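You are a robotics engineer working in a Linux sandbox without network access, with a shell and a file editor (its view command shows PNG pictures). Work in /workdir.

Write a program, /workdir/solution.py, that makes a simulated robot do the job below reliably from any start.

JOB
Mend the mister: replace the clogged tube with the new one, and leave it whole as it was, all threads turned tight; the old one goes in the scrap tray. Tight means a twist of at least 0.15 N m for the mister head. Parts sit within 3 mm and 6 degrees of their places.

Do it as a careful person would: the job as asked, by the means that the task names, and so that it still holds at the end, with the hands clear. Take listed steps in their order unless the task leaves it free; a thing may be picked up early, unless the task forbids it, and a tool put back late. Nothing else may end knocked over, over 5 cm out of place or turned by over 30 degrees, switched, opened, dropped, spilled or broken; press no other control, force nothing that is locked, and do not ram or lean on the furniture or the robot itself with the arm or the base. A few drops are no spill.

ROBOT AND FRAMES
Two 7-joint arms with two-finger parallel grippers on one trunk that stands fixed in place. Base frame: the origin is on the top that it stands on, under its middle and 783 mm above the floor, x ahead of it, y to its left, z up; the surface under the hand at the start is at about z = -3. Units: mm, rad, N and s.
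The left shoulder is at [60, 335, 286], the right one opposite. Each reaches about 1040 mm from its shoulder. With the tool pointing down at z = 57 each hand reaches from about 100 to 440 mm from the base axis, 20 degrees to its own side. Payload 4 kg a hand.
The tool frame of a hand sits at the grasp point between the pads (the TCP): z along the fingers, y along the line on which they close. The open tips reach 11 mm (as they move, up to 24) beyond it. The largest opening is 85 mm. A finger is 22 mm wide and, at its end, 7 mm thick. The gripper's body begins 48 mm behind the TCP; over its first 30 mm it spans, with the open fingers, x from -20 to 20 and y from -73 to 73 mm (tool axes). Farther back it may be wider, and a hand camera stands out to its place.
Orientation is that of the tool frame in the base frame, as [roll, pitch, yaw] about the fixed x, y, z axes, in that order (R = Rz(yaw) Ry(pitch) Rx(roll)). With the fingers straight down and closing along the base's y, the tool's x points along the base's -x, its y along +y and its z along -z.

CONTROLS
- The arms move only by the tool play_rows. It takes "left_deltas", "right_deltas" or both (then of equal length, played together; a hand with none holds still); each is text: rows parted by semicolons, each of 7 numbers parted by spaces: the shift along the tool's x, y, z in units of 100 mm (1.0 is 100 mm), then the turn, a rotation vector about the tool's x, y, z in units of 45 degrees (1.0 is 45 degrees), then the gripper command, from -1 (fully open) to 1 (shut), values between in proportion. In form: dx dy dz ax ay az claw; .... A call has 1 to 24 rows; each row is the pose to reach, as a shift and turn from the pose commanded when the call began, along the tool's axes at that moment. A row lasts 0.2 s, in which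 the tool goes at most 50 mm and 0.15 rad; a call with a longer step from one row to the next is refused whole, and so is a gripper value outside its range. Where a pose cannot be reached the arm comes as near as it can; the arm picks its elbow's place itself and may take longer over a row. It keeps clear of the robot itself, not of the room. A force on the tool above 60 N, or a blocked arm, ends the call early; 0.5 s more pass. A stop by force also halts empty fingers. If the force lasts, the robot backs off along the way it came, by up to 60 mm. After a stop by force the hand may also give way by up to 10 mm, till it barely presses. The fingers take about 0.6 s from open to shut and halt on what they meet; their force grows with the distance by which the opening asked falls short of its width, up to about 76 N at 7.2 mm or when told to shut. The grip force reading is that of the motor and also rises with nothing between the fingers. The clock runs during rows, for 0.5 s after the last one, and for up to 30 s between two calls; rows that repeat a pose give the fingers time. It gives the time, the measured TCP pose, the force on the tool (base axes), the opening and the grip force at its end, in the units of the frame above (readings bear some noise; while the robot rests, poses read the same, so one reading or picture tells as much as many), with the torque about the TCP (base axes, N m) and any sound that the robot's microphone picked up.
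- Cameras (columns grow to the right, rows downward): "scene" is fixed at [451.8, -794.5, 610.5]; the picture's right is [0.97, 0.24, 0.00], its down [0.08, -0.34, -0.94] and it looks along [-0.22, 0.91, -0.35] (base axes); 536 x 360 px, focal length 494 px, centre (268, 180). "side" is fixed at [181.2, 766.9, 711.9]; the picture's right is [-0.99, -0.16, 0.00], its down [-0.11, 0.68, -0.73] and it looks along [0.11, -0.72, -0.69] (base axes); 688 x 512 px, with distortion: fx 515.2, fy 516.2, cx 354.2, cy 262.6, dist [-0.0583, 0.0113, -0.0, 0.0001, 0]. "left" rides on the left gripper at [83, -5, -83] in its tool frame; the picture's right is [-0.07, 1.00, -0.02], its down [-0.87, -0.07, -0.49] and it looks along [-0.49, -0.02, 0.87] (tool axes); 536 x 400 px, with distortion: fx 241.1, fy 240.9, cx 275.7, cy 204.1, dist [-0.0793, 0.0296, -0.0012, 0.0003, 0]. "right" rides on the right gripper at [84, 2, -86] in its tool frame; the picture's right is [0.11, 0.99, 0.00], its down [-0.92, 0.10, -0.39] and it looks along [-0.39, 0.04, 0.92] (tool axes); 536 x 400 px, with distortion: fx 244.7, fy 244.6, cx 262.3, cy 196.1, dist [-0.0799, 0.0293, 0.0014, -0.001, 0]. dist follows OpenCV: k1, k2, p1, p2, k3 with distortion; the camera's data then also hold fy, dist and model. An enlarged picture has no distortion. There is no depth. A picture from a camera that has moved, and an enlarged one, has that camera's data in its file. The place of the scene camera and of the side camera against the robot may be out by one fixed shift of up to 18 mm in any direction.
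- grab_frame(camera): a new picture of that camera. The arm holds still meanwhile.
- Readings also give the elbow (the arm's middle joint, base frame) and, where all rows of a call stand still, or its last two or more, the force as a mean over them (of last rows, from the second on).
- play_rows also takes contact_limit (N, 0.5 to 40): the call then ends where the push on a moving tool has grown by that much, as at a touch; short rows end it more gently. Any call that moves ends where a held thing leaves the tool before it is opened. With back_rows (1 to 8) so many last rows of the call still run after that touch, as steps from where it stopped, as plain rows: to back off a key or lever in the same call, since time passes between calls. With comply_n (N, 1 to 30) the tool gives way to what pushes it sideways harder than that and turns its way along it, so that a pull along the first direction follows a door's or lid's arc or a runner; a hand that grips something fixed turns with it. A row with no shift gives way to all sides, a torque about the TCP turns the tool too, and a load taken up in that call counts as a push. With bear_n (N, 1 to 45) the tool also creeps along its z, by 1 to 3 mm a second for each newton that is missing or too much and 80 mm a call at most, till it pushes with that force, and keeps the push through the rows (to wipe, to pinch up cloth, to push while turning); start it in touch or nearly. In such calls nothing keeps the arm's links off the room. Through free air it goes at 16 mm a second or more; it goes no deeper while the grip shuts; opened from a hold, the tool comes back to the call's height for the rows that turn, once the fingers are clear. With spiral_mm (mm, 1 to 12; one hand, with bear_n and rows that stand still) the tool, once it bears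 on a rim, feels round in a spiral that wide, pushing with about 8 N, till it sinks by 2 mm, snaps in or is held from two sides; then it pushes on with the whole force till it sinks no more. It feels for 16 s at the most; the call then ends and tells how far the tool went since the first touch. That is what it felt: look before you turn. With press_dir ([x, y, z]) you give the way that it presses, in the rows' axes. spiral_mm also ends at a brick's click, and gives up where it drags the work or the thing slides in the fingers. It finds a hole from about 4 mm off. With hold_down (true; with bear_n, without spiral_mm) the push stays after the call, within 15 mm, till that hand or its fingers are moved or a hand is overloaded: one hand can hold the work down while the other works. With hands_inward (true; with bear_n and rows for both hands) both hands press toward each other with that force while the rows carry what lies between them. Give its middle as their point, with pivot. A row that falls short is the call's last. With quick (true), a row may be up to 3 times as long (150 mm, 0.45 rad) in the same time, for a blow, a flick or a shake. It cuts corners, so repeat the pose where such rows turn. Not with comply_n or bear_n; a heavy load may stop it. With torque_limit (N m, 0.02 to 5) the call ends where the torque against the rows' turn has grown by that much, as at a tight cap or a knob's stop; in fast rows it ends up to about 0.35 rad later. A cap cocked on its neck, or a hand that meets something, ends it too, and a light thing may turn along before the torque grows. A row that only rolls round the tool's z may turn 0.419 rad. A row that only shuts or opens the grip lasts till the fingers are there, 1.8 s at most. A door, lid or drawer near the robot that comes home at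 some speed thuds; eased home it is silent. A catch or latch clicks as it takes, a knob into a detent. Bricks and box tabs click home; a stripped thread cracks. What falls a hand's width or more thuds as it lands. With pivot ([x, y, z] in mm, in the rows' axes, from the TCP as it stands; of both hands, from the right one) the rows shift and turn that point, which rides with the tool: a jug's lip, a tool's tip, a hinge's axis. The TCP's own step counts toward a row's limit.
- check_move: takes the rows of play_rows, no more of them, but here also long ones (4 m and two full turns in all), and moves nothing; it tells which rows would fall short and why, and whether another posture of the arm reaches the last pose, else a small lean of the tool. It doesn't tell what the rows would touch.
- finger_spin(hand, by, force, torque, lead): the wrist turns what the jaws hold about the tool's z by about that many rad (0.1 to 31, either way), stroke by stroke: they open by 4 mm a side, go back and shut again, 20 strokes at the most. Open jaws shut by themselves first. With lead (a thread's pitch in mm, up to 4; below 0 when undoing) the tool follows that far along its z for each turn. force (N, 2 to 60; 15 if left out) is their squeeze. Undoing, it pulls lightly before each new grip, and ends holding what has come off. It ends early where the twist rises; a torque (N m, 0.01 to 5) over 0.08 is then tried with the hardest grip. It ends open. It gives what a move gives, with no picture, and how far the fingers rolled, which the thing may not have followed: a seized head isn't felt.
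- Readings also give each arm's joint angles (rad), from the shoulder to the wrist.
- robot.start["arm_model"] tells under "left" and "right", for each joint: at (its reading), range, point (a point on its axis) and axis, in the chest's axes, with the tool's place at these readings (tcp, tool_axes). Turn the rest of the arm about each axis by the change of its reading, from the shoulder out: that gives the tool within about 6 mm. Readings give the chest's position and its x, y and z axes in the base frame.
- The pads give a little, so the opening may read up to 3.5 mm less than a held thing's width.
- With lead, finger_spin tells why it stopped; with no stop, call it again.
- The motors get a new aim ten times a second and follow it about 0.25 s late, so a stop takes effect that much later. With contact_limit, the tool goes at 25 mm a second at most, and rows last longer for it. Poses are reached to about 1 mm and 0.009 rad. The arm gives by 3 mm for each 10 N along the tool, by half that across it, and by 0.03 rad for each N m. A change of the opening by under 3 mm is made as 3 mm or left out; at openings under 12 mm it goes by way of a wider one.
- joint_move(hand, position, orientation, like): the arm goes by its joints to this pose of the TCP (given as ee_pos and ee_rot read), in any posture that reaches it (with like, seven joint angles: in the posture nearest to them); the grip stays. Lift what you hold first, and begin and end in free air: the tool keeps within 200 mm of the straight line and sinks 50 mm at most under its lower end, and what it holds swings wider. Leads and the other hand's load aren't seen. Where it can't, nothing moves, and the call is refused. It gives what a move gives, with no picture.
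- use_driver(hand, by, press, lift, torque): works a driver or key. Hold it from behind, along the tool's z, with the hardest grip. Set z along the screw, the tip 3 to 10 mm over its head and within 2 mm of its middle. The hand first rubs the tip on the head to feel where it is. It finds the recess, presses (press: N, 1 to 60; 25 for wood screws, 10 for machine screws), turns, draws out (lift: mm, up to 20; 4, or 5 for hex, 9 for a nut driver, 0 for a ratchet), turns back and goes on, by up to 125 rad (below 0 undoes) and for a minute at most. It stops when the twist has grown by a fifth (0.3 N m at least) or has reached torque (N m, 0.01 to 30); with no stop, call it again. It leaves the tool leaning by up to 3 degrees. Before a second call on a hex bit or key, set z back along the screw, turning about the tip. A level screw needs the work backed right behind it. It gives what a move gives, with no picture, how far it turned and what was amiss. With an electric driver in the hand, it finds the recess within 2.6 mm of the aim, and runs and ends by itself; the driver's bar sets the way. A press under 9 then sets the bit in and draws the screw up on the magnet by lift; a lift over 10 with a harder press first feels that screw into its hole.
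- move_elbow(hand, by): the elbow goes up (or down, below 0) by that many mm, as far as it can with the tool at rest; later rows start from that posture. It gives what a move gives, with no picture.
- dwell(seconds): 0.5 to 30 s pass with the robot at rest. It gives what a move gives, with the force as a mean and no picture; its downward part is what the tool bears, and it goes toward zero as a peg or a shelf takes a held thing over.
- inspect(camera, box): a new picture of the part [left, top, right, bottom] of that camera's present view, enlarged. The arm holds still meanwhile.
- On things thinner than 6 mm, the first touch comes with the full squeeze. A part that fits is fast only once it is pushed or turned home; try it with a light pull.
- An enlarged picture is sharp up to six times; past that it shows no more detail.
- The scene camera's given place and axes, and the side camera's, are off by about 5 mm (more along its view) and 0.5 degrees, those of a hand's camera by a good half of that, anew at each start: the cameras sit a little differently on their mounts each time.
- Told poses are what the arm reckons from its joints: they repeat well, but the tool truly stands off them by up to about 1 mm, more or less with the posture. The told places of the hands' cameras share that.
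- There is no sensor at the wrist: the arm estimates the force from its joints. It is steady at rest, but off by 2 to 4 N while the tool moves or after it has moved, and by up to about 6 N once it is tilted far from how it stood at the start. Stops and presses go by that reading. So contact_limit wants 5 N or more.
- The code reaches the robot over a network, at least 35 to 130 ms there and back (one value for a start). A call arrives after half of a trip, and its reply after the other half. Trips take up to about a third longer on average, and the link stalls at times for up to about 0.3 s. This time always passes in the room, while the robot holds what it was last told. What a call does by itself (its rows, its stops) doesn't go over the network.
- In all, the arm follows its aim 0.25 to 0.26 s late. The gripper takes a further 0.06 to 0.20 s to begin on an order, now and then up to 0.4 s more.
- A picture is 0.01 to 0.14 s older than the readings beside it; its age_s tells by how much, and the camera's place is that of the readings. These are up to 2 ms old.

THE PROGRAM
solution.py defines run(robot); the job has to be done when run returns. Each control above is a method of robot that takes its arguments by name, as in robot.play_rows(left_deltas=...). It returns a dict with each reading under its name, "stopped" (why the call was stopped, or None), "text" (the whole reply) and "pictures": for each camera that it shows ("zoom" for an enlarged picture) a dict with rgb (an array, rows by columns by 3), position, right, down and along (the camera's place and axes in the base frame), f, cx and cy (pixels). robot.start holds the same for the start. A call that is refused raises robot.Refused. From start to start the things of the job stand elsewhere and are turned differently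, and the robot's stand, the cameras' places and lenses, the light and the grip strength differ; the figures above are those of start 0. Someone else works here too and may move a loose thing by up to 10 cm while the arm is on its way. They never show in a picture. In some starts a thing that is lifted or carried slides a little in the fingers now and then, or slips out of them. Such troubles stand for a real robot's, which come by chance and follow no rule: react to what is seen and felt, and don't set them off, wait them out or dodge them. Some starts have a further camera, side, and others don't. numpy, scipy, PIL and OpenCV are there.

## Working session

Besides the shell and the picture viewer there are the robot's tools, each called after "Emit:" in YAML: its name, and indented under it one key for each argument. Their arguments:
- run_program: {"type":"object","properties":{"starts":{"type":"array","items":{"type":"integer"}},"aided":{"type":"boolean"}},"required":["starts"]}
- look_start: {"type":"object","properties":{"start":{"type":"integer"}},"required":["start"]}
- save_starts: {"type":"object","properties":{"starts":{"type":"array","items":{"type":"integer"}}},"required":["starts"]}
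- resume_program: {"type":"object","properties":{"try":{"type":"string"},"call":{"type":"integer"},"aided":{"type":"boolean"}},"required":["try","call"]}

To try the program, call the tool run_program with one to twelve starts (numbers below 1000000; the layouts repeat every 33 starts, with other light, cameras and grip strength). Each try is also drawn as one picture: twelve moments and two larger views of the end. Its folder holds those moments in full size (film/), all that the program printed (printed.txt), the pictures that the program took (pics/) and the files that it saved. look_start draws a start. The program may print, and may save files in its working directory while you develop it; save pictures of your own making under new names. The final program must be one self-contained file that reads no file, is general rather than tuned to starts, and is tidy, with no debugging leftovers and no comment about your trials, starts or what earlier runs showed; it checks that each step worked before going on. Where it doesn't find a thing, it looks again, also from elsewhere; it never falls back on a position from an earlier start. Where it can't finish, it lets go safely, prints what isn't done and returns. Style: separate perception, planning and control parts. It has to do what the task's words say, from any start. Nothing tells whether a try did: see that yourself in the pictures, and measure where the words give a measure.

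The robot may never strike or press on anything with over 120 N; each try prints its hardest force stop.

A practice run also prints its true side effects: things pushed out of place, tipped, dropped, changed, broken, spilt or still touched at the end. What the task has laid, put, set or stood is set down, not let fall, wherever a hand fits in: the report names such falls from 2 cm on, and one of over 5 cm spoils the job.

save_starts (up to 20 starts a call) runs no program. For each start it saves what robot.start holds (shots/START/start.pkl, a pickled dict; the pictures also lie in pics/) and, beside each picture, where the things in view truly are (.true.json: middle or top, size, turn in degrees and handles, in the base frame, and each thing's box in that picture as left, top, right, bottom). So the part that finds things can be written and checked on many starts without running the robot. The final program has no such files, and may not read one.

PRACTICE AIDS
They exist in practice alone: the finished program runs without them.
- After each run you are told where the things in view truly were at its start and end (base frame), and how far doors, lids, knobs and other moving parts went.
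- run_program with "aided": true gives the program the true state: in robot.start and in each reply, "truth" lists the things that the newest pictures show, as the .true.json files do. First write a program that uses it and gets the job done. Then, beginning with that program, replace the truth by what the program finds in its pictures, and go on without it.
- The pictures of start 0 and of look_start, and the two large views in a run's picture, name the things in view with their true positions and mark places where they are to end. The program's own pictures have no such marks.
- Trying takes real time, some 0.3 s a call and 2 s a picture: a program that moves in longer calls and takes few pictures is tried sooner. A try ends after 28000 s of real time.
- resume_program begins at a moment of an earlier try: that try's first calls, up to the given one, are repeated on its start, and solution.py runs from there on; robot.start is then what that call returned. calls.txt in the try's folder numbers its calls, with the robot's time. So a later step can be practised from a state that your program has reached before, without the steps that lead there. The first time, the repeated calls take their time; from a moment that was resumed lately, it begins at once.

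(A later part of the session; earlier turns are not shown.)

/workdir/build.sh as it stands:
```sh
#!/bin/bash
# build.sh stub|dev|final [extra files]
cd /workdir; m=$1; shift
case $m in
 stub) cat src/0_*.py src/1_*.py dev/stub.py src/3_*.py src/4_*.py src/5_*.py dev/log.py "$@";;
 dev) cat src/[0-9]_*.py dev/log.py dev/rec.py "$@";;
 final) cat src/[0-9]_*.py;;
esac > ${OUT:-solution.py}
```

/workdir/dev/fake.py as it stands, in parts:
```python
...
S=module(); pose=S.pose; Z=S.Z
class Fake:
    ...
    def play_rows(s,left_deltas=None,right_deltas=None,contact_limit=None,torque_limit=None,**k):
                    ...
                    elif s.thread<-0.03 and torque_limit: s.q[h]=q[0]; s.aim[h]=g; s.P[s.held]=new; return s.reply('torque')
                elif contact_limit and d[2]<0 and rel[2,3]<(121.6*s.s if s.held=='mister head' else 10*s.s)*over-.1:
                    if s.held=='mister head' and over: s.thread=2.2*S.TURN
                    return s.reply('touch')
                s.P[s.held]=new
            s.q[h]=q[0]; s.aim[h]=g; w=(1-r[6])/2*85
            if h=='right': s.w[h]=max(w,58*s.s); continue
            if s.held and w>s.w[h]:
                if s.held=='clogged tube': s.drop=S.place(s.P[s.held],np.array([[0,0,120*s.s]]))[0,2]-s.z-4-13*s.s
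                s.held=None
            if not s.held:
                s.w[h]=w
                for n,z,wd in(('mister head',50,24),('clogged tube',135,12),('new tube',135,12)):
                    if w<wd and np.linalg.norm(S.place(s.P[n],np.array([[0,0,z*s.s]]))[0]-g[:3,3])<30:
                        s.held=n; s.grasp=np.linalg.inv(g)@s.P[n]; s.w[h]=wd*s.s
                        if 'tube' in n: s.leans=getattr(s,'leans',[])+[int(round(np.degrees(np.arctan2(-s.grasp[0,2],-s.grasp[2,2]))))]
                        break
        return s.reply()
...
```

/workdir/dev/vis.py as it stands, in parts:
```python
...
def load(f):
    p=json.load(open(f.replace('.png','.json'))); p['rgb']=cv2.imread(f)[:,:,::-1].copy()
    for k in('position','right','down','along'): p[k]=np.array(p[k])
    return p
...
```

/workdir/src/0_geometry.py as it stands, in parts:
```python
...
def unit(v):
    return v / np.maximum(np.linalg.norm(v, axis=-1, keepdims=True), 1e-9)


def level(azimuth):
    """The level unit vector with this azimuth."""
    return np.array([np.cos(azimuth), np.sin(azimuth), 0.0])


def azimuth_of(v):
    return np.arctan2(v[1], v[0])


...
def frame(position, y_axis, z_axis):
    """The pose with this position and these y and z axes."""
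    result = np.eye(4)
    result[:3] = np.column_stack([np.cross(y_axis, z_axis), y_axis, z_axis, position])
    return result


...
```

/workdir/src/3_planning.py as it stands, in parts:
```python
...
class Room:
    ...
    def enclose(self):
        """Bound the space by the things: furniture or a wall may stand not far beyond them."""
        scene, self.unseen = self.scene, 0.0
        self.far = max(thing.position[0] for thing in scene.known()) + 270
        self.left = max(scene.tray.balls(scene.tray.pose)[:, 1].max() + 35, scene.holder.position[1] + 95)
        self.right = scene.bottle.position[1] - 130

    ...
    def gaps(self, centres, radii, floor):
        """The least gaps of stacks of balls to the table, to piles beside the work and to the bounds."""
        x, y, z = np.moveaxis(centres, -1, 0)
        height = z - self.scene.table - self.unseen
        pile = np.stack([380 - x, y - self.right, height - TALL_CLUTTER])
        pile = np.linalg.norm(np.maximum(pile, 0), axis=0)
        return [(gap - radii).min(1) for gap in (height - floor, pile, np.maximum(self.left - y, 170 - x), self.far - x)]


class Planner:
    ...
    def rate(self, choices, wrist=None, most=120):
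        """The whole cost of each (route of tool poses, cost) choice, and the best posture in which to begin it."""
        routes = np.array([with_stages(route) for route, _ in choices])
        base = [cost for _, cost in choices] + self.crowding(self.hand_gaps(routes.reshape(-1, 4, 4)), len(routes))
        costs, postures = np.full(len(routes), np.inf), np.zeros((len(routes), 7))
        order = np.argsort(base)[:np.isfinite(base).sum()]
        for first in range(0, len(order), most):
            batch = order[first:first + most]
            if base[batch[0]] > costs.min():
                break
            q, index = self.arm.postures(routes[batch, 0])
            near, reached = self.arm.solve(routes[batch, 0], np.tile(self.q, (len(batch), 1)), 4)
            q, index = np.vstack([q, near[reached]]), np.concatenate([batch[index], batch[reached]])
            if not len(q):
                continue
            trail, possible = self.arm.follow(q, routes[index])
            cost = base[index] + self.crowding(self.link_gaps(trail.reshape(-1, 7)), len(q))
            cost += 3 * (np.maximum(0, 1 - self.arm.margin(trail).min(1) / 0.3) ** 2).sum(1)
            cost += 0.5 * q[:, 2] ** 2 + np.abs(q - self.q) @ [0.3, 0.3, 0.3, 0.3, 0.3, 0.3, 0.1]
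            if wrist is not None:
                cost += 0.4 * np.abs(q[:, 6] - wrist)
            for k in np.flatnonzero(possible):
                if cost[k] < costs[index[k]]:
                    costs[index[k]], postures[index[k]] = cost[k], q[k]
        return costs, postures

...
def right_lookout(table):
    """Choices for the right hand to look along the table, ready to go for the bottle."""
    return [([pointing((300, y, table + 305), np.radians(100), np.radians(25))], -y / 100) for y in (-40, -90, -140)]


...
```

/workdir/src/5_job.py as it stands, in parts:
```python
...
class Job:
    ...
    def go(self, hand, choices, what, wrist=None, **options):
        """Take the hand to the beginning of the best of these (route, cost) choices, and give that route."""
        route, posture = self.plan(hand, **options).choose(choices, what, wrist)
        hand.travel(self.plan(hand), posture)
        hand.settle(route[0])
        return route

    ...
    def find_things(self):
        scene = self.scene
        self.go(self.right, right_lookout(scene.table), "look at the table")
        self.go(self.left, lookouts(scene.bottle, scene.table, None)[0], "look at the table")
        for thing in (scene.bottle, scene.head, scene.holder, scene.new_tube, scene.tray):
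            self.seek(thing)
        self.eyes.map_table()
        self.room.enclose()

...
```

```bash
cd /workdir && python - <<'E'
p='/workdir/src/3_planning.py'; s=open(p).read()
s=s.replace("height = z - self.scene.table - self.unseen\n","height = z - self.scene.table\n")
s=s.replace("        return [(gap - radii).min(1) for gap in (height - floor, pile,","        below = height - np.maximum(floor, self.unseen)\n        return [(gap - radii).min(1) for gap in (below, pile,")
s=s.replace("scene, self.unseen = self.scene, 0.0","scene, self.unseen = self.scene, -np.inf")
open(p,'w').write(s)
E
python dev/fake.py "[0,3]"; cut -c1-220 /tmp/fake/0_None/log.txt | head -30
```

```text
0 None FAIL {'b': [310.0, 132.0], 'h': [378.0, 268.0], 't': [297.0, 335.0]} t=237 cpu=6 swings=2 leans=[50, 65, 65, 65, 65] drop=17 Trying to put the clogged tube in the scrap tray: the clogged tube does not lie in the tray.
3 None FAIL {'b': [340.0, 193.0], 'h': [283.0, 321.0], 't': [188.0, 323.0]} t=234 cpu=6 swings=7 leans=[38, 38, 38, 38, 38] drop=16 Trying to put the clogged tube in the scrap tray: the clogged tube does not lie in the tray.
1 t 4.0 play_ travel<go<find_things<one [17] R [300.0, -40.0, 300.0] F 0 Mz 0 0 w 85.0 q [0.2, 0.3, 0.2, 2.3, -1.2, 1.3, 2.5]  ['']
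2 t 4.8 play_ move<settle<go<find_things [1] R [300.0, -40.0, 300.0] F 0 Mz 0 0 w 85.0 q [0.2, 0.3, 0.2, 2.3, -1.2, 1.3, 2.5]  ['']
3 t 10.2 play_ travel<go<find_things<one [24] L [301.0, 269.1, 335.2] F 0 Mz 0 0 w 85.0 q [0.2, -0.1, -0.0, 1.9, -0.0, 1.4, -0.5]  ['']
4 t 11.4 play_ travel<go<find_things<one [3] L [290.0, 260.0, 330.0] F 0 Mz 0 0 w 85.0 q [0.3, -0.2, -0.0, 1.9, -0.0, 1.4, -0.3]  ['']
5 t 12.2 play_ move<settle<go<find_things [1] L [290.0, 260.0, 330.0] F 0 Mz 0 0 w 85.0 q [0.3, -0.2, -0.0, 1.9, -0.0, 1.4, -0.3]  ['']
8 t 17.6 play_ travel<go<reach<grip [24] R [249.3, 45.3, 251.6] F 0 Mz 0 0 w 85.0 q [0.3, 0.6, 0.1, 2.5, -1.6, 1.4, 0.8]  ['']
9 t 23.0 play_ travel<go<reach<grip [24] R [298.6, 64.7, 146.1] F 0 Mz 0 0 w 85.0 q [0.2, 1.1, -0.2, 2.5, -2.1, 1.4, -1.2]  ['']
10 t 26.4 play_ travel<go<reach<grip [14] R [297.7, 62.1, 80.7] F 0 Mz 0 0 w 85.0 q [0.0, 1.4, -0.5, 2.5, -2.3, 1.3, -2.2]  ['']
11 t 27.2 play_ move<settle<go<reach [1] R [297.7, 62.1, 80.7] F 0 Mz 0 0 w 85.0 q [0.0, 1.4, -0.5, 2.5, -2.3, 1.3, -2.2]  ['']
14 t 28.0 play_ move<settle<reach<grip [1] R [297.7, 62.1, 80.7] F 0 Mz 0 0 w 85.0 q [0.0, 1.4, -0.5, 2.5, -2.3, 1.3, -2.2]  ['']
15 t 31.4 play_ feel<grip<hold_bottle<one [14, 8.0] R [309.0, 126.1, 72.7] F 0 Mz 0 0 w 85.0 q [0.2, 1.4, -0.6, 2.4, -2.5, 1.2, -2.3]  ['']
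16 t 32.6 play_ set_opening<grip<hold_bottle<one [3] R [309.0, 126.1, 72.7] F 0 Mz 0 0 w 62.1 q [0.2, 1.4, -0.6, 2.4, -2.5, 1.2, -2.3]  ['']
19 t 33.8 play_ set_opening<grip_head<unscrew_head<park_head [3] L [290.0, 260.0, 330.0] F 0 Mz 0 0 w 46.0 q [0.3, -0.2, -0.0, 1.9, -0.0, 1.4, -0.3]  ['']
20 t 39.2 play_ travel<go<reach<grip [24] L [312.4, 153.8, 264.9] F 0 Mz 0 0 w 46.0 q [0.5, 0.1, -0.1, 1.9, 0.0, 1.1, 2.1]  ['']
21 t 40.8 play_ travel<go<reach<grip [5] L [310.0, 132.0, 250.9] F 0 Mz 0 0 w 46.0 q [0.5, 0.1, -0.1, 1.9, 0.0, 1.1, 2.5]  ['']
22 t 41.6 play_ move<settle<go<reach [1] L [310.0, 132.0, 250.9] F 0 Mz 0 0 w 46.0 q [0.5, 0.1, -0.1, 1.9, 0.0, 1.1, 2.5]  ['']
25 t 42.4 play_ move<settle<reach<grip [1] L [310.0, 132.0, 250.9] F 0 Mz 0 0 w 46.0 q [0.5, 0.1, -0.1, 1.9, 0.0, 1.1, 2.5]  ['']
26 t 45.8 play_ feel<grip<grip_head<unscrew_head [14, 8.0] L [310.0, 132.0, 185.9] F 0 Mz 0 0 w 46.0 q [0.6, 0.2, -0.1, 2.1, 0.0, 0.9, 2.5]  ['']
27 t 47.0 play_ set_opening<grip<grip_head<unscrew_head [3] L [310.0, 132.0, 185.9] F 0 Mz 0.0 -0.0 w 25.7 q [0.6, 0.2, -0.1, 2.1, 0.0, 0.9, 2.5]  ['']
28 t 52.4 play_ roll<unscrew_head<park_head<one [24] L [310.0, 132.0, 188.3] F 0 Mz 0 0 w 25.7 q [1.2, 0.2, 0.6, 2.1, -0.1, 0.9, -2.1]  ['']
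29 t 53.8 play_ roll<unscrew_head<park_head<one [4] L [310.0, 132.0, 188.7] F 0 Mz 0 0 w 25.7 q [1.3, 0.2, 0.8, 2.1, -0.2, 0.9, -2.8]  ['']
30 t 54.6 play_ move<unscrew_head<park_head<one [1] L [310.0, 132.0, 188.7] F 0 Mz 0 0 w 25.7 q [1.3, 0.2, 0.8, 2.1, -0.2, 0.9, -2.8]  ['']
31 t 55.8 play_ set_opening<release<regrip_head<unscrew_head [3] L [310.0, 132.0, 188.7] F 0 Mz 0 0 w 46.0 q [1.3, 0.2, 0.8, 2.1, -0.2, 0.9, -2.8]  ['']
32 t 56.8 play_ move<regrip_head<unscrew_head<park_head [2] L [310.0, 132.0, 223.2] F 0 Mz 0 0 w 46.0 q [1.4, 0.1, 0.8, 2.0, -0.1, 1.0, -2.9]  ['']
33 t 59.2 play_ roll<regrip_head<unscrew_head<park_head [9] L [310.0, 132.0, 223.2] F 0 Mz 0 0 w 46.0 q [1.0, 0.1, 0.4, 2.0, -0.1, 1.0, 0.2]  ['']
34 t 61.2 play_ feel<regrip_head<unscrew_head<park_head [7, 8.0] L [310.0, 132.0, 188.7] F 0 Mz 0 0 w 46.0 q [1.0, 0.2, 0.4, 2.1, -0.1, 0.9, 0.2]  ['']
35 t 62.4 play_ set_opening<regrip_head<unscrew_head<park_head [3] L [310.0, 132.0, 188.7] F 0 Mz 0 0 w 25.7 q [1.0, 0.2, 0.4, 2.1, -0.1, 0.9, 0.2]  ['']
36 t 66.4 play_ roll<unscrew_head<park_head<one [17] L [310.0, 132.0, 190.4] F 0 Mz 0 0 w 25.7 q [1.5, 0.3, 1.0, 2.1, -0.3, 0.9, -2.9]  ['']
37 t 67.2 play_ feel<unscrew_head<park_head<one [7, 6] L [310.0, 132.0, 190.4] F 0 Mz 0 0 w 25.7 q [1.5, 0.3, 1.0, 2.1, -0.3, 0.9, -2.9] touch ['']
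38 t 68.0 play_ move<unscrew_head<park_head<one [1] L [310.0, 132.0, 190.4] F 0 Mz 0 0 w 25.7 q [1.5, 0.3, 1.0, 2.1, -0.3, 0.9, -2.9]  ['']
```

```bash
cd /workdir && python - <<'E'
p='/workdir/src/5_job.py'; s=open(p).read()
s=s.replace('''self.go(self.right, right_lookout(scene.table), "look at the table")''','''self.go(self.right, right_lookout(scene.table), "look at the table", wrist=0.0)''')
open(p,'w').write(s)
p='/workdir/dev/fake.py'; s=open(p).read()
s=s.replace("-s.z-4-13*s.s\n","-s.z-4-13*s.s; P=s.P[s.held]; hd=S.level(S.azimuth_of(P[:3,2])); s.P[s.held]=S.frame(P[:3,3],np.cross(hd,Z),S.unit(hd+.07*Z))\n")
open(p,'w').write(s)
p='/workdir/src/3_planning.py'; s=open(p).read()
s=s.replace("cost += 0.4 * np.abs(q[:, 6] - wrist)","cost += 0.8 * np.abs(q[:, 6] - wrist)")
open(p,'w').write(s)
E
time python dev/fake.py "range(33)"
```

```text
0 None ok t=266 cpu=5 swings=6 leans=[50, 0] drop=17 
1 None FAIL {'b': [357.0, 219.0], 'h': [348.0, 366.0], 't': [231.0, 374.0]} t=128 cpu=9 swings=4 leans=[38] drop=231 Trying to put the clogged tube in the scrap tray: there is no clear way for the arm.
2 None ok t=253 cpu=4 swings=8 leans=[38, -20] drop=16 
3 None ok t=259 cpu=5 swings=8 leans=[38, -20] drop=15 
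4 None ok t=272 cpu=5 swings=6 leans=[-65, 0] drop=23 
5 None FAIL {'b': [236.0, 219.0], 'h': [232.0, 483.0], 't': [154.0, 427.0]} t=138 cpu=9 swings=5 leans=[50] drop=237 Trying to put the clogged tube in the scrap tray: there is no clear way for the arm.
6 None ok t=278 cpu=6 swings=11 leans=[-38, 0] drop=17 
7 None ok t=282 cpu=5 swings=8 leans=[50, 0] drop=23 
8 None ok t=256 cpu=5 swings=7 leans=[38, 0] drop=15 
9 None ok t=270 cpu=5 swings=5 leans=[38, 0] drop=16 
10 None ok t=274 cpu=4 swings=8 leans=[38, -20] drop=15 
11 None ok t=252 cpu=5 swings=6 leans=[65, 0] drop=21 
12 None ok t=258 cpu=4 swings=4 leans=[50, 0] drop=23 
13 None ok t=258 cpu=4 swings=8 leans=[50, 0] drop=16 
14 None FAIL {'b': [323.0, -6.0], 'h': [380.0, 119.0], 't': [246.0, 253.0]} t=18 cpu=1 swings=2 leans=0 drop=-1 Trying to hold the bottle: there is no room to grip the bottle.
15 None ok t=269 cpu=5 swings=6 leans=[-38, 0] drop=22 
16 None FAIL {'b': [366.0, 131.0], 'h': [348.0, 202.0], 't': [237.0, 279.0]} t=18 cpu=0 swings=2 leans=0 drop=-1 Trying to hold the bottle: there is no room to grip the bottle.
17 None ok t=263 cpu=5 swings=11 leans=[50, 0] drop=16 
18 None ok t=269 cpu=4 swings=6 leans=[38, 0] drop=29 
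19 None ok t=262 cpu=4 swings=6 leans=[38, -20] drop=16 
20 None ok t=250 cpu=5 swings=8 leans=[38, 0] drop=16 
21 None ok t=270 cpu=5 swings=6 leans=[38, 0] drop=23 
22 None ok t=278 cpu=6 swings=13 leans=[-65, 0] drop=15 
23 None ok t=277 cpu=4 swings=8 leans=[38, 0] drop=16 
24 None ok t=244 cpu=4 swings=4 leans=[38, -20] drop=17 
25 None ok t=262 cpu=4 swings=7 leans=[38, 0] drop=15 
26 None ok t=251 cpu=4 swings=6 leans=[38, 0] drop=17 
27 None ok t=253 cpu=5 swings=6 leans=[38, 0] drop=15 
28 None ok t=270 cpu=4 swings=10 leans=[38, -20] drop=15 
29 None ok t=246 cpu=4 swings=6 leans=[38, 0] drop=15 
30 None ok t=265 cpu=5 swings=4 leans=[50, 0] drop=17 
31 None FAIL {'b': [363.0, 161.0], 'h': [356.0, 299.0], 't': [256.0, 307.0]} t=142 cpu=9 swings=9 leans=[38] drop=253 Trying to put the clogged tube in the scrap tray: there is no clear way for the arm.
32 None ok t=261 cpu=4 swings=4 leans=[50, 0] drop=22 
real	1m21.015s
user	2m36.836s
sys	0m1.475s
```

```bash
cd /workdir && ./build.sh stub && python -c "import ast;ast.parse(open('solution.py').read())"
```

```text
(no output)
```

Emit:
run_program:
  starts: [0,2,3]
  aided: true

```text
start 0: the program ran to its end; ended at 158 s after 120 calls; force stops 0; side effects: none; picture: runs/012_start0/film.png
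truly, at the start (base frame, mm): mister bottle middle [310.0, 132.0, 66.0], turned 161.0 degrees; new tube middle [378.0, 268.0, 78.0], turned -28.0 degrees; mister head middle [295.0, 134.0, 154.0], turned -5.0 degrees; scrap top [297.0, 335.0, 1.0], turned -116.0 degrees; tube holder middle [378.0, 268.0, 43.0], turned -114.0 degrees; scrap tray middle [297.0, 335.0, 13.0], turned -116.0 degrees; iron rest middle [287.0, -99.0, 11.0], turned -99.0 degrees; lid middle [756.0, 572.0, 382.0], turned -115.0 degrees; lint roller middle [549.0, 742.0, 141.0], turned -121.0 degrees; white napkin middle [600.0, 168.0, -2.0], its own corners [[439.0, 373.0, -2.0], [403.0, 27.0, -2.0], [743.0, -21.0, -1.0], [780.0, 324.0, -2.0]], 100% lying open
truly, at the end (base frame, mm): mister bottle middle [311.0, 133.0, 66.0], turned 159.0 degrees; new tube middle [378.0, 268.0, 78.0], turned -28.0 degrees; mister head middle [175.0, 102.0, 29.0], turned 1.0 degrees; clogged tube middle [288.0, 344.0, 12.0], turned 158.0 degrees; scrap top [297.0, 335.0, 1.0], turned -116.0 degrees; tube holder middle [378.0, 268.0, 43.0], turned -114.0 degrees; scrap tray middle [297.0, 335.0, 13.0], turned -116.0 degrees; iron rest middle [287.0, -99.0, 11.0], turned -99.0 degrees; white napkin middle [600.0, 168.0, -2.0], its own corners [[439.0, 373.0, -2.0], [403.0, 27.0, -2.0], [743.0, -21.0, -1.0], [780.0, 324.0, -2.0]], 100% lying open
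  held mister head off [ 0.3 -0.1  1.3] tilt 0 0
  held clogged tube off [-1.  -0.2 -1.4] tilt 79 79
  t 146.8 clogged tube moved [ 27. -87.  -5.] tilt 87
Trying to put the clogged tube in the scrap tray: the clogged tube does not lie in the tray.
Trying to put the clogged tube in the scrap tray: there is no room to grip the clogged tube.
Trying to put the clogged tube in the scrap tray: there is no room to grip the clogged tube.
Trying to put the clogged tube in the scrap tray: there is no room to grip the clogged tube.
Trying to put the clogged tube in the scrap tray: there is no room to grip the clogged tube.
Not done: put the clogged tube in the scrap tray; put the new tube in; screw the head on tight; let go of the bottle.

start 2: the program ran to its end; ended at 144 s after 118 calls; force stops 0; side effects: none; picture: runs/012_start2/film.png
truly, at the start (base frame, mm): mister bottle middle [312.0, 206.0, 63.0], turned -137.0 degrees; new tube middle [275.0, 397.0, 74.0], turned -55.0 degrees; mister head middle [312.0, 192.0, 146.0], turned 89.0 degrees; scrap top [202.0, 367.0, 3.0], turned -86.0 degrees; lint roller middle [358.0, 704.0, 142.0], turned -69.0 degrees; iron rest middle [301.0, -48.0, 12.0], turned -84.0 degrees; tube holder middle [275.0, 397.0, 42.0], turned -71.0 degrees; laundry detergent middle [585.0, 796.0, 259.0], turned -139.0 degrees; cream shawl middle [611.0, -203.0, 85.0], its own corners [[475.0, -61.0, 82.0], [502.0, -369.0, 83.0], [507.0, -366.0, 88.0], [480.0, -62.0, 88.0]], 28% lying open; maroon wrap middle [590.0, -223.0, 65.0], its own corners [[460.0, -62.0, 60.0], [495.0, -421.0, 61.0], [499.0, -414.0, 66.0], [465.0, -64.0, 66.0]], 29% lying open; green scarf middle [585.0, -221.0, 52.0], its own corners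 [[454.0, -62.0, 49.0], [487.0, -406.0, 50.0], [492.0, -403.0, 52.0], [460.0, -63.0, 51.0]], 28% lying open; striped towel middle [604.0, -221.0, 38.0], its own corners [[459.0, -56.0, 33.0], [493.0, -409.0, 34.0], [498.0, -409.0, 40.0], [465.0, -58.0, 39.0]], 27% lying open
truly, at the end (base frame, mm): mister bottle middle [312.0, 207.0, 63.0], turned -138.0 degrees; new tube middle [275.0, 397.0, 74.0], turned -55.0 degrees; mister head middle [365.0, 311.0, 30.0], turned -91.0 degrees; clogged tube middle [200.0, 380.0, 13.0], turned -163.0 degrees; scrap top [202.0, 367.0, 3.0], turned -86.0 degrees; scrap tray middle [202.0, 367.0, 15.0], turned -86.0 degrees; tube holder middle [275.0, 397.0, 42.0], turned -71.0 degrees; iron rest middle [301.0, -48.0, 12.0], turned -84.0 degrees; white napkin middle [535.0, 290.0, 0.0], its own corners [[327.0, 447.0, 0.0], [380.0, 104.0, 0.0], [721.0, 144.0, 1.0], [668.0, 487.0, 0.0]], 100% lying open; lint roller middle [358.0, 704.0, 142.0], turned -69.0 degrees
  held mister head off [-0.4 -0.9  0.5] tilt 1 0
  held clogged tube off [-0.8  0.2 -5.3] tilt 74 79
  t 132.9 clogged tube moved [ 70. -44.  -6.] tilt 87
Trying to put the clogged tube in the scrap tray: the clogged tube does not lie in the tray.
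Trying to put the clogged tube in the scrap tray: there is no room to grip the clogged tube.
Trying to put the clogged tube in the scrap tray: there is no room to grip the clogged tube.
Trying to put the clogged tube in the scrap tray: there is no room to grip the clogged tube.
Trying to put the clogged tube in the scrap tray: there is no room to grip the clogged tube.
Not done: put the clogged tube in the scrap tray; put the new tube in; screw the head on tight; let go of the bottle.

start 3: the program ran to its end; ended at 249 s after 170 calls; force stops 0; side effects: none; picture: runs/012_start3/film.png
truly, at the start (base frame, mm): mister bottle middle [340.0, 193.0, 55.0], turned -178.0 degrees; new tube middle [283.0, 321.0, 67.0], turned -46.0 degrees; mister head middle [327.0, 189.0, 136.0], turned 16.0 degrees; scrap top [188.0, 323.0, -3.0], turned -84.0 degrees; iron rest middle [324.0, -101.0, 6.0], turned -81.0 degrees; tube holder middle [283.0, 321.0, 35.0], turned -126.0 degrees; white napkin middle [540.0, 249.0, -7.0], its own corners [[323.0, 394.0, -6.0], [396.0, 55.0, -7.0], [734.0, 113.0, -6.0], [663.0, 453.0, -6.0]], 100% lying open; scrap tray middle [188.0, 323.0, 7.0], turned -84.0 degrees; cream shawl middle [643.0, -240.0, 78.0], its own corners [[499.0, -105.0, 76.0], [543.0, -411.0, 76.0], [548.0, -408.0, 82.0], [504.0, -106.0, 82.0]], 28% lying open; maroon wrap middle [623.0, -261.0, 58.0], its own corners [[484.0, -107.0, 54.0], [538.0, -463.0, 55.0], [542.0, -456.0, 59.0], [489.0, -108.0, 59.0]], 29% lying open; green scarf middle [617.0, -259.0, 45.0], its own corners [[478.0, -107.0, 42.0], [530.0, -449.0, 43.0], [535.0, -446.0, 45.0], [484.0, -108.0, 44.0]], 28% lying open
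truly, at the end (base frame, mm): mister bottle middle [341.0, 193.0, 55.0], turned -178.0 degrees; new tube middle [283.0, 321.0, 67.0], turned -46.0 degrees; mister head middle [348.0, 181.0, 141.0], turned 120.0 degrees; scrap top [188.0, 323.0, -3.0], turned -84.0 degrees; tube holder middle [283.0, 321.0, 35.0], turned -126.0 degrees; iron rest middle [324.0, -101.0, 6.0], turned -81.0 degrees; scrap tray middle [188.0, 323.0, 7.0], turned -84.0 degrees; white napkin middle [540.0, 249.0, -7.0], its own corners [[323.0, 394.0, -6.0], [396.0, 55.0, -7.0], [734.0, 113.0, -6.0], [663.0, 453.0, -6.0]], 100% lying open
Trying to take the head off: the fingers missed the mister head.
Trying to take the head off: the fingers missed the mister head.
Trying to take the head off: the fingers missed the mister head.
Trying to take the head off: the fingers missed the mister head.
Trying to take the head off: the fingers missed the mister head.
Not done: take the head off; put the clogged tube in the scrap tray; put the new tube in; screw the head on tight; let go of the bottle.
```

```bash
cd /workdir; ls runs/012_start0 | tr '\n' ' '; cat > lg.sh <<'E'
#!/bin/bash
# lg.sh RUN FROM TO : compact log
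awk -v a=$2 -v b=$3 '$1>=a && $1<=b' /workdir/runs/$1/log.txt | sed -e 's/play_ //; s/, / /g; s/<[a-z_]* \[/ [/' | { if [ -z "$Q" ]; then sed -e 's/ q \[[^]]* \([-0-9.]*\)\]/ q7 \1/'; else cat; fi; } | cut -c1-${W:-230}
E
chmod +x lg.sh; ./lg.sh 012_start3 22 75; python - <<'E'
import pickle,glob
for s in (0,2):
  for f in sorted(glob.glob(f'/workdir/runs/012_start{s}/look*.pkl'))[-3:]:
    d=pickle.load(open(f,'rb')); print(d['thing'],d['truth'].get('clogged tube'))
E
```

```text
calls.txt film film.png log.txt look001.pkl look002.pkl look003.pkl look004.pkl look005.pkl look006.pkl look007.pkl look008.pkl look009.pkl look010.pkl look011.pkl look012.pkl look013.pkl looks.txt pics printed.txt solution.py 25 t 34.2 set_opening<grip_head<unscrew_head [3] L [289.8 260.0 330.3] F [1.0 0.6 -0.8] Mz 0.22 0.16 w 46.3 q7 -0.2  
26 t 39.6 travel<go<reach [24] L [337.5 198.2 240.6] F [-0.3 1.7 -0.5] Mz 0.01 0.15 w 46.3 q7 2.2  
27 t 40.6 travel<go<reach [2] L [338.9 194.3 233.8] F [0.7 0.4 0.0] Mz -0.05 0.16 w 46.3 q7 2.3  
28 t 41.4 move<settle<go [1] L [338.9 194.4 234.0] F [0.6 0.4 0.1] Mz -0.05 0.18 w 46.3 q7 2.3  
33 t 42.5 move<settle<reach [1] L [338.9 194.3 234.0] F [0.6 0.4 0.0] Mz -0.05 0.17 w 46.3 q7 2.3  
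34 t 45.9 feel<grip<grip_head [14 8.0] L [338.7 193.8 169.0] F [-1.0 -0.4 0.4] Mz 0.18 0.17 w 46.3 q7 2.2  
35 t 47.5 set_opening<grip<grip_head [3] L [338.5 194.0 168.8] F [-0.9 0.3 0.9] Mz 0.14 0.16 w 23.7 q7 2.2  
36 t 52.9 roll<unscrew_head<park_head [24] L [339.4 194.3 170.7] F [1.1 0.2 2.1] Mz 0.03 0.31 w 23.7 q7 -2.2  
37 t 54.1 roll<unscrew_head<park_head [3] L [339.1 194.0 171.0] F [0.9 -1.0 -0.8] Mz 0.06 0.36 w 23.7 q7 -2.8  
38 t 54.9 move<unscrew_head<park_head [1] L [339.0 194.1 171.0] F [0.6 -1.3 -1.3] Mz 0.05 0.38 w 23.7 q7 -2.8  
39 t 56.4 set_opening<release<regrip_head [3] L [339.0 194.1 170.9] F [0.7 -1.8 -0.9] Mz 0.05 0.41 w 46.1 q7 -2.8  
40 t 57.4 move<regrip_head<unscrew_head [2] L [339.0 194.3 204.1] F [0.5 -0.4 -2.0] Mz -0.04 0.43 w 46.1 q7 -2.8  
41 t 60.5 roll<regrip_head<unscrew_head [9] L [339.9 195.8 206.4] F [1.9 0.0 0.0] Mz -0.06 0.48 w 46.1 q7 -0.8 stopped in row 9 (left hand): the arm was blocked (upper arm on something outside); the commanded pose is now the measu
42 t 62.5 feel<regrip_head<unscrew_head [7 8.0] L [340.7 197.2 175.7] F [0.0 -0.6 -1.2] Mz 0.08 0.45 w 46.1 q7 -0.9  ['the left upper arm leant on something up to 43 N' 'hardest press of base trunk or arm so far: 43 N' 'stops so f
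43 t 64.0 set_opening<regrip_head<unscrew_head [3] L [341.7 193.9 177.3] F [1.8 -1.2 8.1] Mz -0.12 0.33 w 23.7 q7 -0.9  ['the left upper arm leant on something up to 45 N' 'hardest press of base trunk or arm so far: 45 N' 'stops s
44 t 67.3 roll<unscrew_head<park_head [13] L [339.1 196.6 178.3] F [-0.9 -1.2 12.9] Mz -0.07 0.26 w 23.7 q7 -2.8  ['the left upper arm leant on something up to 18 N' 'hardest press of base trunk or arm so far: 45 N' 'stops so far:
45 t 68.1 feel<unscrew_head<park_head [7 6] L [339.0 196.6 178.5] F [1.9 -0.2 0.2] Mz 0.02 0.23 w 23.7 q7 -2.8 stopped in row 1 (left hand): the force on the tool changed by as much as was asked; the commanded pose now lies on the
46 t 68.9 move<unscrew_head<park_head [1] L [340.2 195.9 178.2] F [-2.4 3.1 8.7] Mz 0.0 0.26 w 23.7 q7 -2.8  ['hardest press of base trunk or arm so far: 45 N' 'stops so far: 1']
47 t 71.3 set_opening<release<regrip_head [3] L [339.4 196.4 178.4] F [0.3 -0.2 -0.8] Mz -0.07 0.4 w 46.1 q7 -2.8  ['hardest press of base trunk or arm so far: 45 N' 'stops so far: 1']
48 t 72.3 move<regrip_head<unscrew_head [2] L [339.7 195.5 207.7] F [1.7 0.4 0.6] Mz -0.1 0.4 w 46.1 q7 -2.7  ['hardest press of base trunk or arm so far: 45 N' 'stops so far: 1']
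49 t 74.7 roll<regrip_head<unscrew_head [9] L [341.4 196.0 208.8] F [1.6 -0.3 -1.1] Mz -0.03 0.39 w 46.1 q7 -1.3 stopped in row 7 (left hand): the arm was blocked (upper arm on something outside); the commanded pose is now the mea
50 t 76.5 feel<regrip_head<unscrew_head [7 8.0] L [342.2 195.4 191.7] F [-0.1 -0.5 0.9] Mz 0.01 0.48 w 46.1 q7 -1.3 stopped in row 6 (left hand): the force on the tool changed by as much as was asked; the commanded pose now lies o
51 t 77.7 set_opening<release<let_go [3] L [341.7 195.5 191.5] F [0.5 -0.6 0.7] Mz -0.02 0.47 w 46.1 q7 -1.3  ['the left upper arm leant on something up to 17 N' 'hardest press of base trunk or arm so far: 45 N' 'stops so far: 2']
52 t 78.8 move<let_go<regrip_head [3] L [341.0 196.6 255.8] F [0.7 1.8 -2.2] Mz -0.03 0.46 w 46.1 q7 -1.2  ['the left upper arm leant on something up to 22 N' 'hardest press of base trunk or arm so far: 45 N' 'stops so far: 2']
57 t 80.4 set_opening<grip_head<unscrew_head [3] L [341.2 196.1 256.0] F [1.0 1.9 -1.4] Mz 0.01 0.48 w 46.1 q7 -1.2  ['hardest press of base trunk or arm so far: 45 N' 'stops so far: 2']
58 t 86.2 joint swing<travel<go [] L [339.0 193.9 238.1] F [1.1 -0.3 -0.3] Mz -0.02 0.46 w 46.1 q7 0.5  ['hardest press of base trunk or arm so far: 45 N' 'stops so far: 2']
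59 t 87.0 move<settle<go [1] L [339.0 193.9 238.0] F [1.1 -0.4 -0.2] Mz -0.02 0.46 w 46.1 q7 0.5  ['hardest press of base trunk or arm so far: 45 N' 'stops so far: 2']
64 t 88.2 move<settle<reach [1] L [339.0 193.9 238.0] F [1.1 -0.4 -0.2] Mz -0.03 0.46 w 46.1 q7 0.5  ['hardest press of base trunk or arm so far: 45 N' 'stops so far: 2']
65 t 91.5 feel<grip<grip_head [14 8.0] L [339.2 193.6 173.1] F [-0.6 -0.5 1.8] Mz 0.24 0.46 w 46.1 q7 0.4  ['hardest press of base trunk or arm so far: 45 N' 'stops so far: 2']
66 t 93.1 set_opening<grip<grip_head [3] L [339.6 193.8 173.3] F [1.0 0.8 2.0] Mz 0.03 0.5 w 23.7 q7 0.4  ['hardest press of base trunk or arm so far: 45 N' 'stops so far: 2']
67 t 97.3 roll<unscrew_head<park_head [18] L [339.6 193.7 174.8] F [3.2 -0.7 -2.4] Mz 0.11 0.24 w 23.7 q7 -2.8  ['hardest press of base trunk or arm so far: 45 N' 'stops so far: 2']
68 t 98.1 move<unscrew_head<park_head [1] L [339.7 193.8 174.8] F [3.0 -0.5 -2.2] Mz 0.12 0.24 w 23.7 q7 -2.8  ['hardest press of base trunk or arm so far: 45 N' 'stops so far: 2']
69 t 99.5 set_opening<release<regrip_head [3] L [339.0 194.5 174.0] F [0.1 -0.2 -1.2] Mz 0.05 0.14 w 46.1 q7 -2.8  ['hardest press of base trunk or arm so far: 45 N' 'stops so far: 2']
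70 t 100.5 move<regrip_head<unscrew_head [2] L [338.5 193.9 207.3] F [0.9 -0.7 -2.7] Mz -0.01 0.15 w 46.1 q7 -2.8  ['hardest press of base trunk or arm so far: 45 N' 'stops so far: 2']
71 t 103.4 roll<regrip_head<unscrew_head [9] L [339.5 194.7 208.5] F [1.4 1.1 0.2] Mz 0.12 0.16 w 46.1 q7 -0.9 stopped in row 9 (left hand): the arm was blocked (upper arm on something outside); the commanded pose is now the measu
72 t 105.4 feel<regrip_head<unscrew_head [7 8.0] L [340.8 195.4 177.8] F [1.9 -0.5 1.7] Mz 0.21 0.17 w 46.1 q7 -0.9  ['the left upper arm leant on something up to 34 N' 'hardest press of base trunk or arm so far: 45 N' 'stops so f
73 t 106.9 set_opening<regrip_head<unscrew_head [3] L [340.3 193.0 177.8] F [1.5 1.2 4.3] Mz -0.05 0.31 w 23.7 q7 -0.9  ['the left upper arm leant on something up to 45 N' 'hardest press of base trunk or arm so far: 45 N' 'stops s
74 t 110.1 roll<unscrew_head<park_head [13] L [339.3 194.6 177.2] F [-0.1 -0.4 3.5] Mz 0.06 0.4 w 23.7 q7 -2.8  ['the left upper arm leant on something up to 37 N' 'hardest press of base trunk or arm so far: 45 N' 'stops so far: 3
75 t 110.9 move<unscrew_head<park_head [1] L [339.3 194.7 177.2] F [0.0 -0.1 3.1] Mz 0.06 0.41 w 23.7 q7 -2.8  ['hardest press of base trunk or arm so far: 45 N' 'stops so far: 3']
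clogged tube {'name': 'clogged tube', 'centre': [288.0, 344.0, 12.0], 'size': [28.0, 28.0, 149.0], 'yaw': 158.0, 'tilt': 87, 'foot_top_z': [-11.0, 35.0]}
clogged tube {'name': 'clogged tube', 'centre': [288.0, 344.0, 12.0], 'size': [28.0, 28.0, 149.0], 'yaw': 158.0, 'tilt': 87, 'foot_top_z': [-11.0, 35.0]}
clogged tube {'name': 'clogged tube', 'centre': [288.0, 344.0, 12.0], 'size': [28.0, 28.0, 149.0], 'yaw': 158.0, 'tilt': 87, 'foot_top_z': [-11.0, 35.0]}
clogged tube {'name': 'clogged tube', 'centre': [200.0, 380.0, 13.0], 'size': [26.0, 26.0, 139.0], 'yaw': -163.0, 'tilt': 87, 'foot_top_z': [-7.0, 34.0]}
clogged tube {'name': 'clogged tube', 'centre': [200.0, 380.0, 13.0], 'size': [26.0, 26.0, 139.0], 'yaw': -163.0, 'tilt': 87, 'foot_top_z': [-7.0, 34.0]}
clogged tube {'name': 'clogged tube', 'centre': [200.0, 380.0, 13.0], 'size': [26.0, 26.0, 139.0], 'yaw': -163.0, 'tilt': 87, 'foot_top_z': [-7.0, 34.0]}
```

View /workdir/runs/012_start2/film.png

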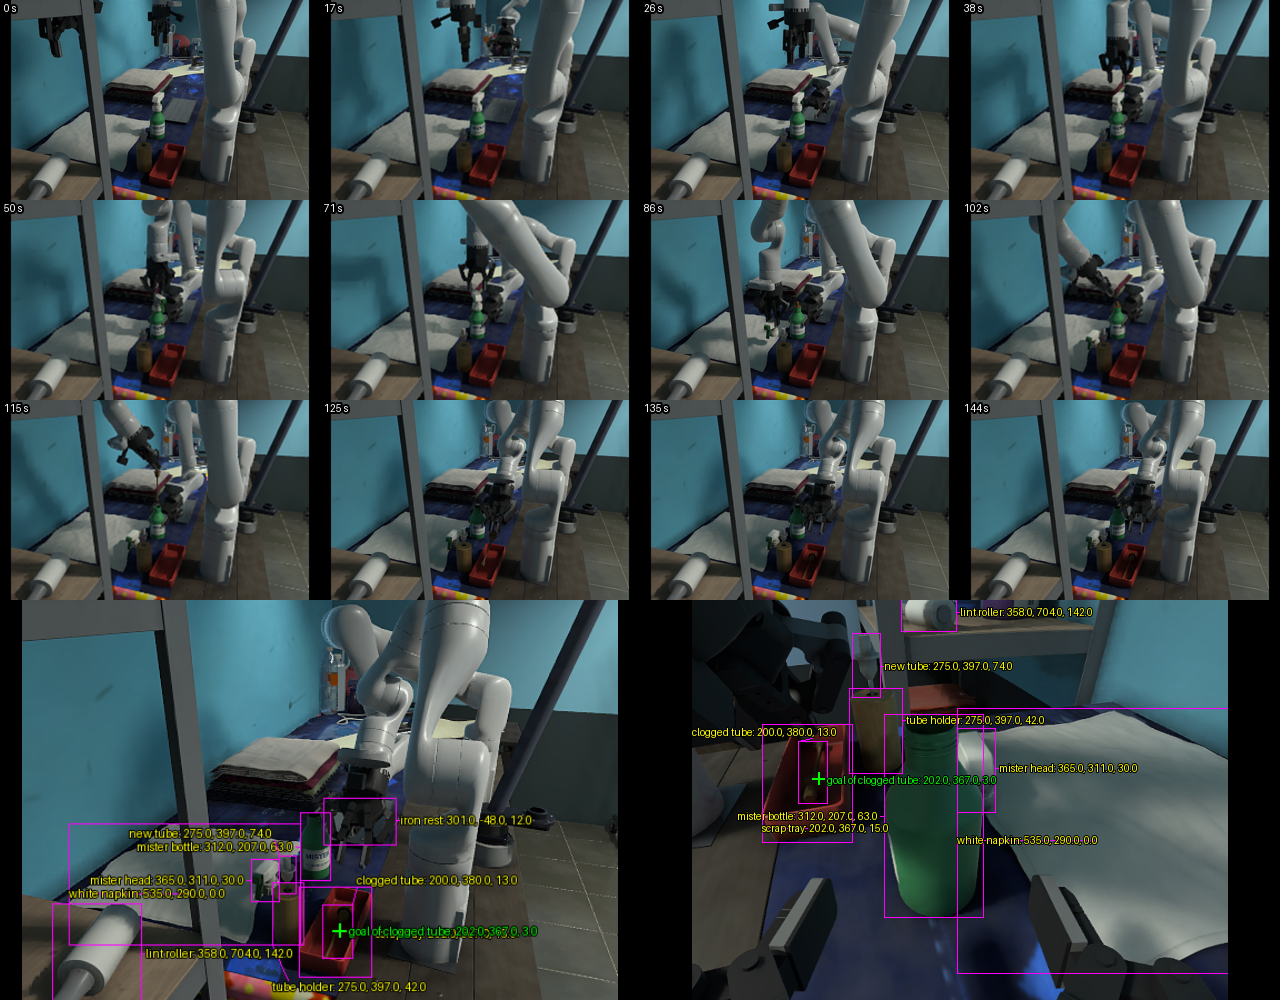

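View /workdir/runs/012_start3/film.png

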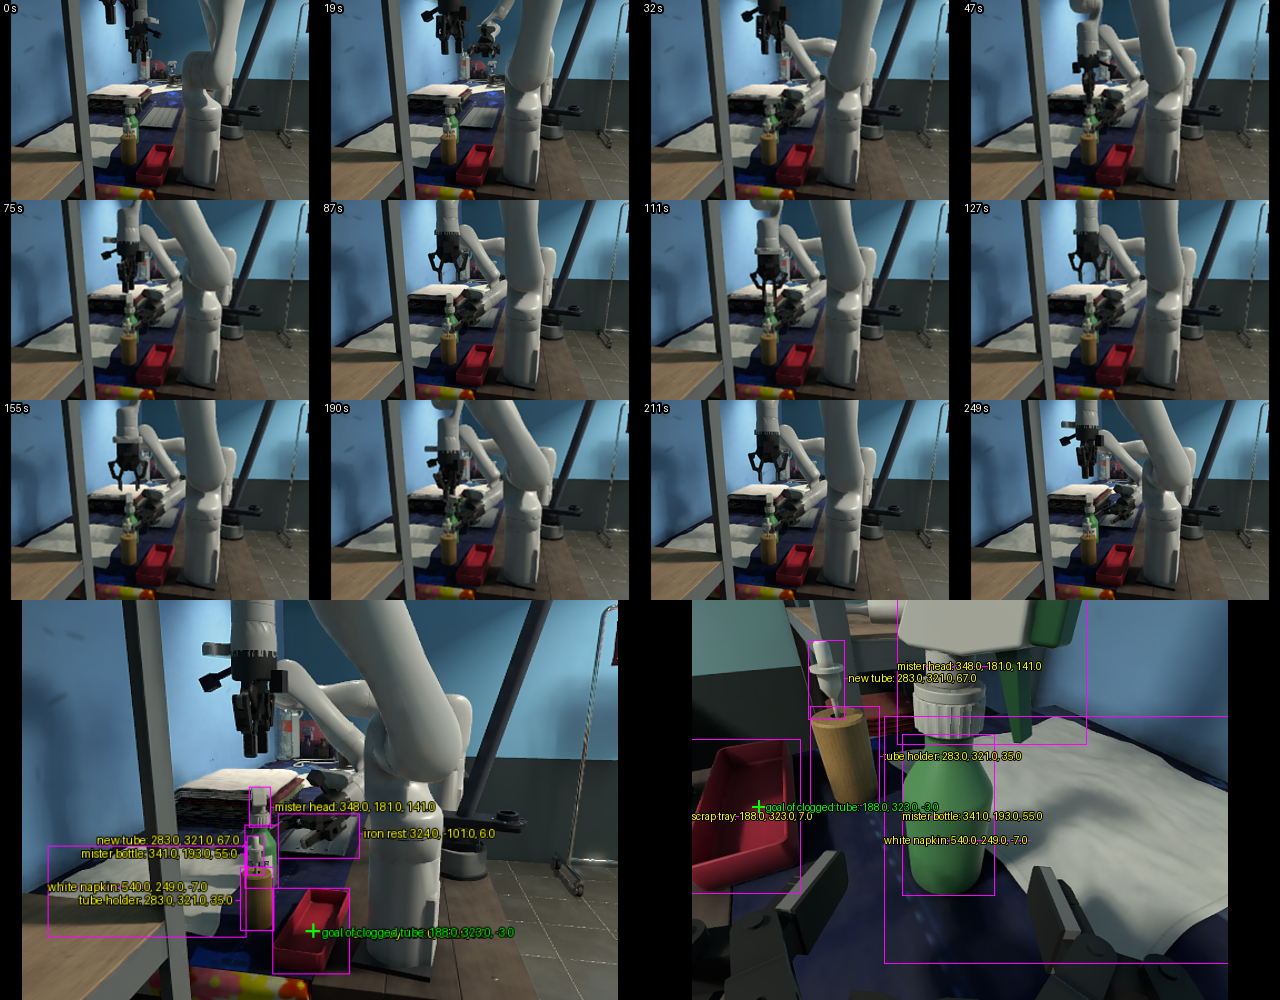

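```bash
cd /workdir && Q=1 ./lg.sh 012_start3 34 41 | sed 's/F \[.*w / /' | cut -c1-150;  Q=1 ./lg.sh 012_start3 58 58 | sed 's/F \[.*w / /' | cut -c1-150; Q=1 ./lg.sh 012_start3 71 71 | sed 's/F \[.*w / /' | cut -c1-150; python - <<'E'
import pickle,numpy as np
for s in range(40):
    d=pickle.load(open(f'/workdir/shots/{s}/start.pkl','rb'))
    print(s,[np.round(d['pictures'][c]['position']).astype(int).tolist() for c in ('scene','side') if c in d['pictures']],end='; ')
E
```

```text
34 t 45.9 feel<grip<grip_head [14 8.0] L [338.7 193.8 169.0]  46.3 q [-0.0 0.3 -0.6 2.1 0.2 0.8 2.2]  
35 t 47.5 set_opening<grip<grip_head [3] L [338.5 194.0 168.8]  23.7 q [-0.0 0.3 -0.6 2.1 0.2 0.8 2.2]  
36 t 52.9 roll<unscrew_head<park_head [24] L [339.4 194.3 170.7]  23.7 q [0.7 0.2 0.3 2.1 -0.1 0.8 -2.2]  
37 t 54.1 roll<unscrew_head<park_head [3] L [339.1 194.0 171.0]  23.7 q [0.8 0.2 0.4 2.1 -0.1 0.8 -2.8]  
38 t 54.9 move<unscrew_head<park_head [1] L [339.0 194.1 171.0]  23.7 q [0.8 0.2 0.4 2.1 -0.1 0.8 -2.8]  
39 t 56.4 set_opening<release<regrip_head [3] L [339.0 194.1 170.9]  46.1 q [0.8 0.2 0.4 2.1 -0.1 0.8 -2.8]  
40 t 57.4 move<regrip_head<unscrew_head [2] L [339.0 194.3 204.1]  46.1 q [0.8 0.1 0.4 2.1 -0.1 0.9 -2.8]  
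41 t 60.5 roll<regrip_head<unscrew_head [9] L [339.9 195.8 206.4]  9 (left hand): the arm was blocked (upper arm on something outside); the comm
58 t 86.2 joint swing<travel<go [] L [339.0 193.9 238.1]  46.1 q [-0.1 0.1 -0.6 2.0 0.1 1.0 0.5]  ['hardest press of base trunk or arm so far: 45 N' '
71 t 103.4 roll<regrip_head<unscrew_head [9] L [339.5 194.7 208.5]  9 (left hand): the arm was blocked (upper arm on something outside); the comm
0 [[452, -794, 610], [181, 767, 712]]; 1 [[17, 1294, 365], [262, -348, 599]]; 2 [[-5, 946, 483], [605, -213, 743]]; 3 [[-19, 893, 345], [-388, 894, 1388]]; 4 [[60, 1426, 542], [-263, 790, 648]]; 5 [[-187, 901, 437], [47, 994, 1057]]; 6 [[-333, 838, 552], [-777, 1224, 1044]]; 7 [[425, -482, 516], [-19, 506, 822]]; 8 [[400, -504, 436], [77, 1086, 802]]; 9 [[240, 881, 363], [257, -404, 595]]; 10 [[361, -502, 471], [95, 793, 689]]; 11 [[468, -479, 365], [166, 683, 734]]; 12 [[355, 943, 412], [-17, 650, 781]]; 13 [[316, 871, 502], [19, 876, 1040]]; 14 [[-68, 801, 344], [251, 1016, 835]]; 15 [[220, -519, 507], [14, 670, 717]]; 16 [[212, -548, 440], [-124, 749, 608]]; 17 [[256, -529, 434], [190, 606, 769]]; 18 [[-117, 859, 416], [-253, 1308, 1127]]; 19 [[-345, 1175, 399], [198, 1035, 968]]; 20 [[121, 823, 487], [-99, -399, 631]]; 21 [[555, -449, 513], [170, 728, 779]]; 22 [[-513, 667, 457], [-385, 791, 1128]]; 23 [[512, -455, 496], [113, 1084, 805]]; 24 [[-88, 883, 355], [419, -351, 676]]; 25 [[438, -873, 410], [280, -368, 709]]; 26 [[-165, 1168, 529], [82, 657, 786]]; 27 [[-166, 1152, 546], [494, -445, 604]]; 28 [[464, -487, 491], [-23, 692, 772]]; 29 [[555, -454, 343], [238, 784, 561]]; 30 [[-270, 1072, 655], [-345, 1075, 1283]]; 31 [[553, -405, 367], [379, 807, 645]]; 32 [[609, -404, 330], [-158, 714, 1075]]; 33 [[412, 924, 364], [-316, 869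, 891]]; 34 [[193, 930, 459], [-391, 925, 772]]; 35 [[168, 961, 415], [-304, 799, 1023]]; 36 [[54, 895, 405], [303, -407, 582]]; 37 [[-268, 1315, 554], [315, 930, 751]]; 38 [[-525, 177, 414], [-508, 303, 1069]]; 39 [[-386, 849, 366], [-649, 1303, 1084]]; 
```

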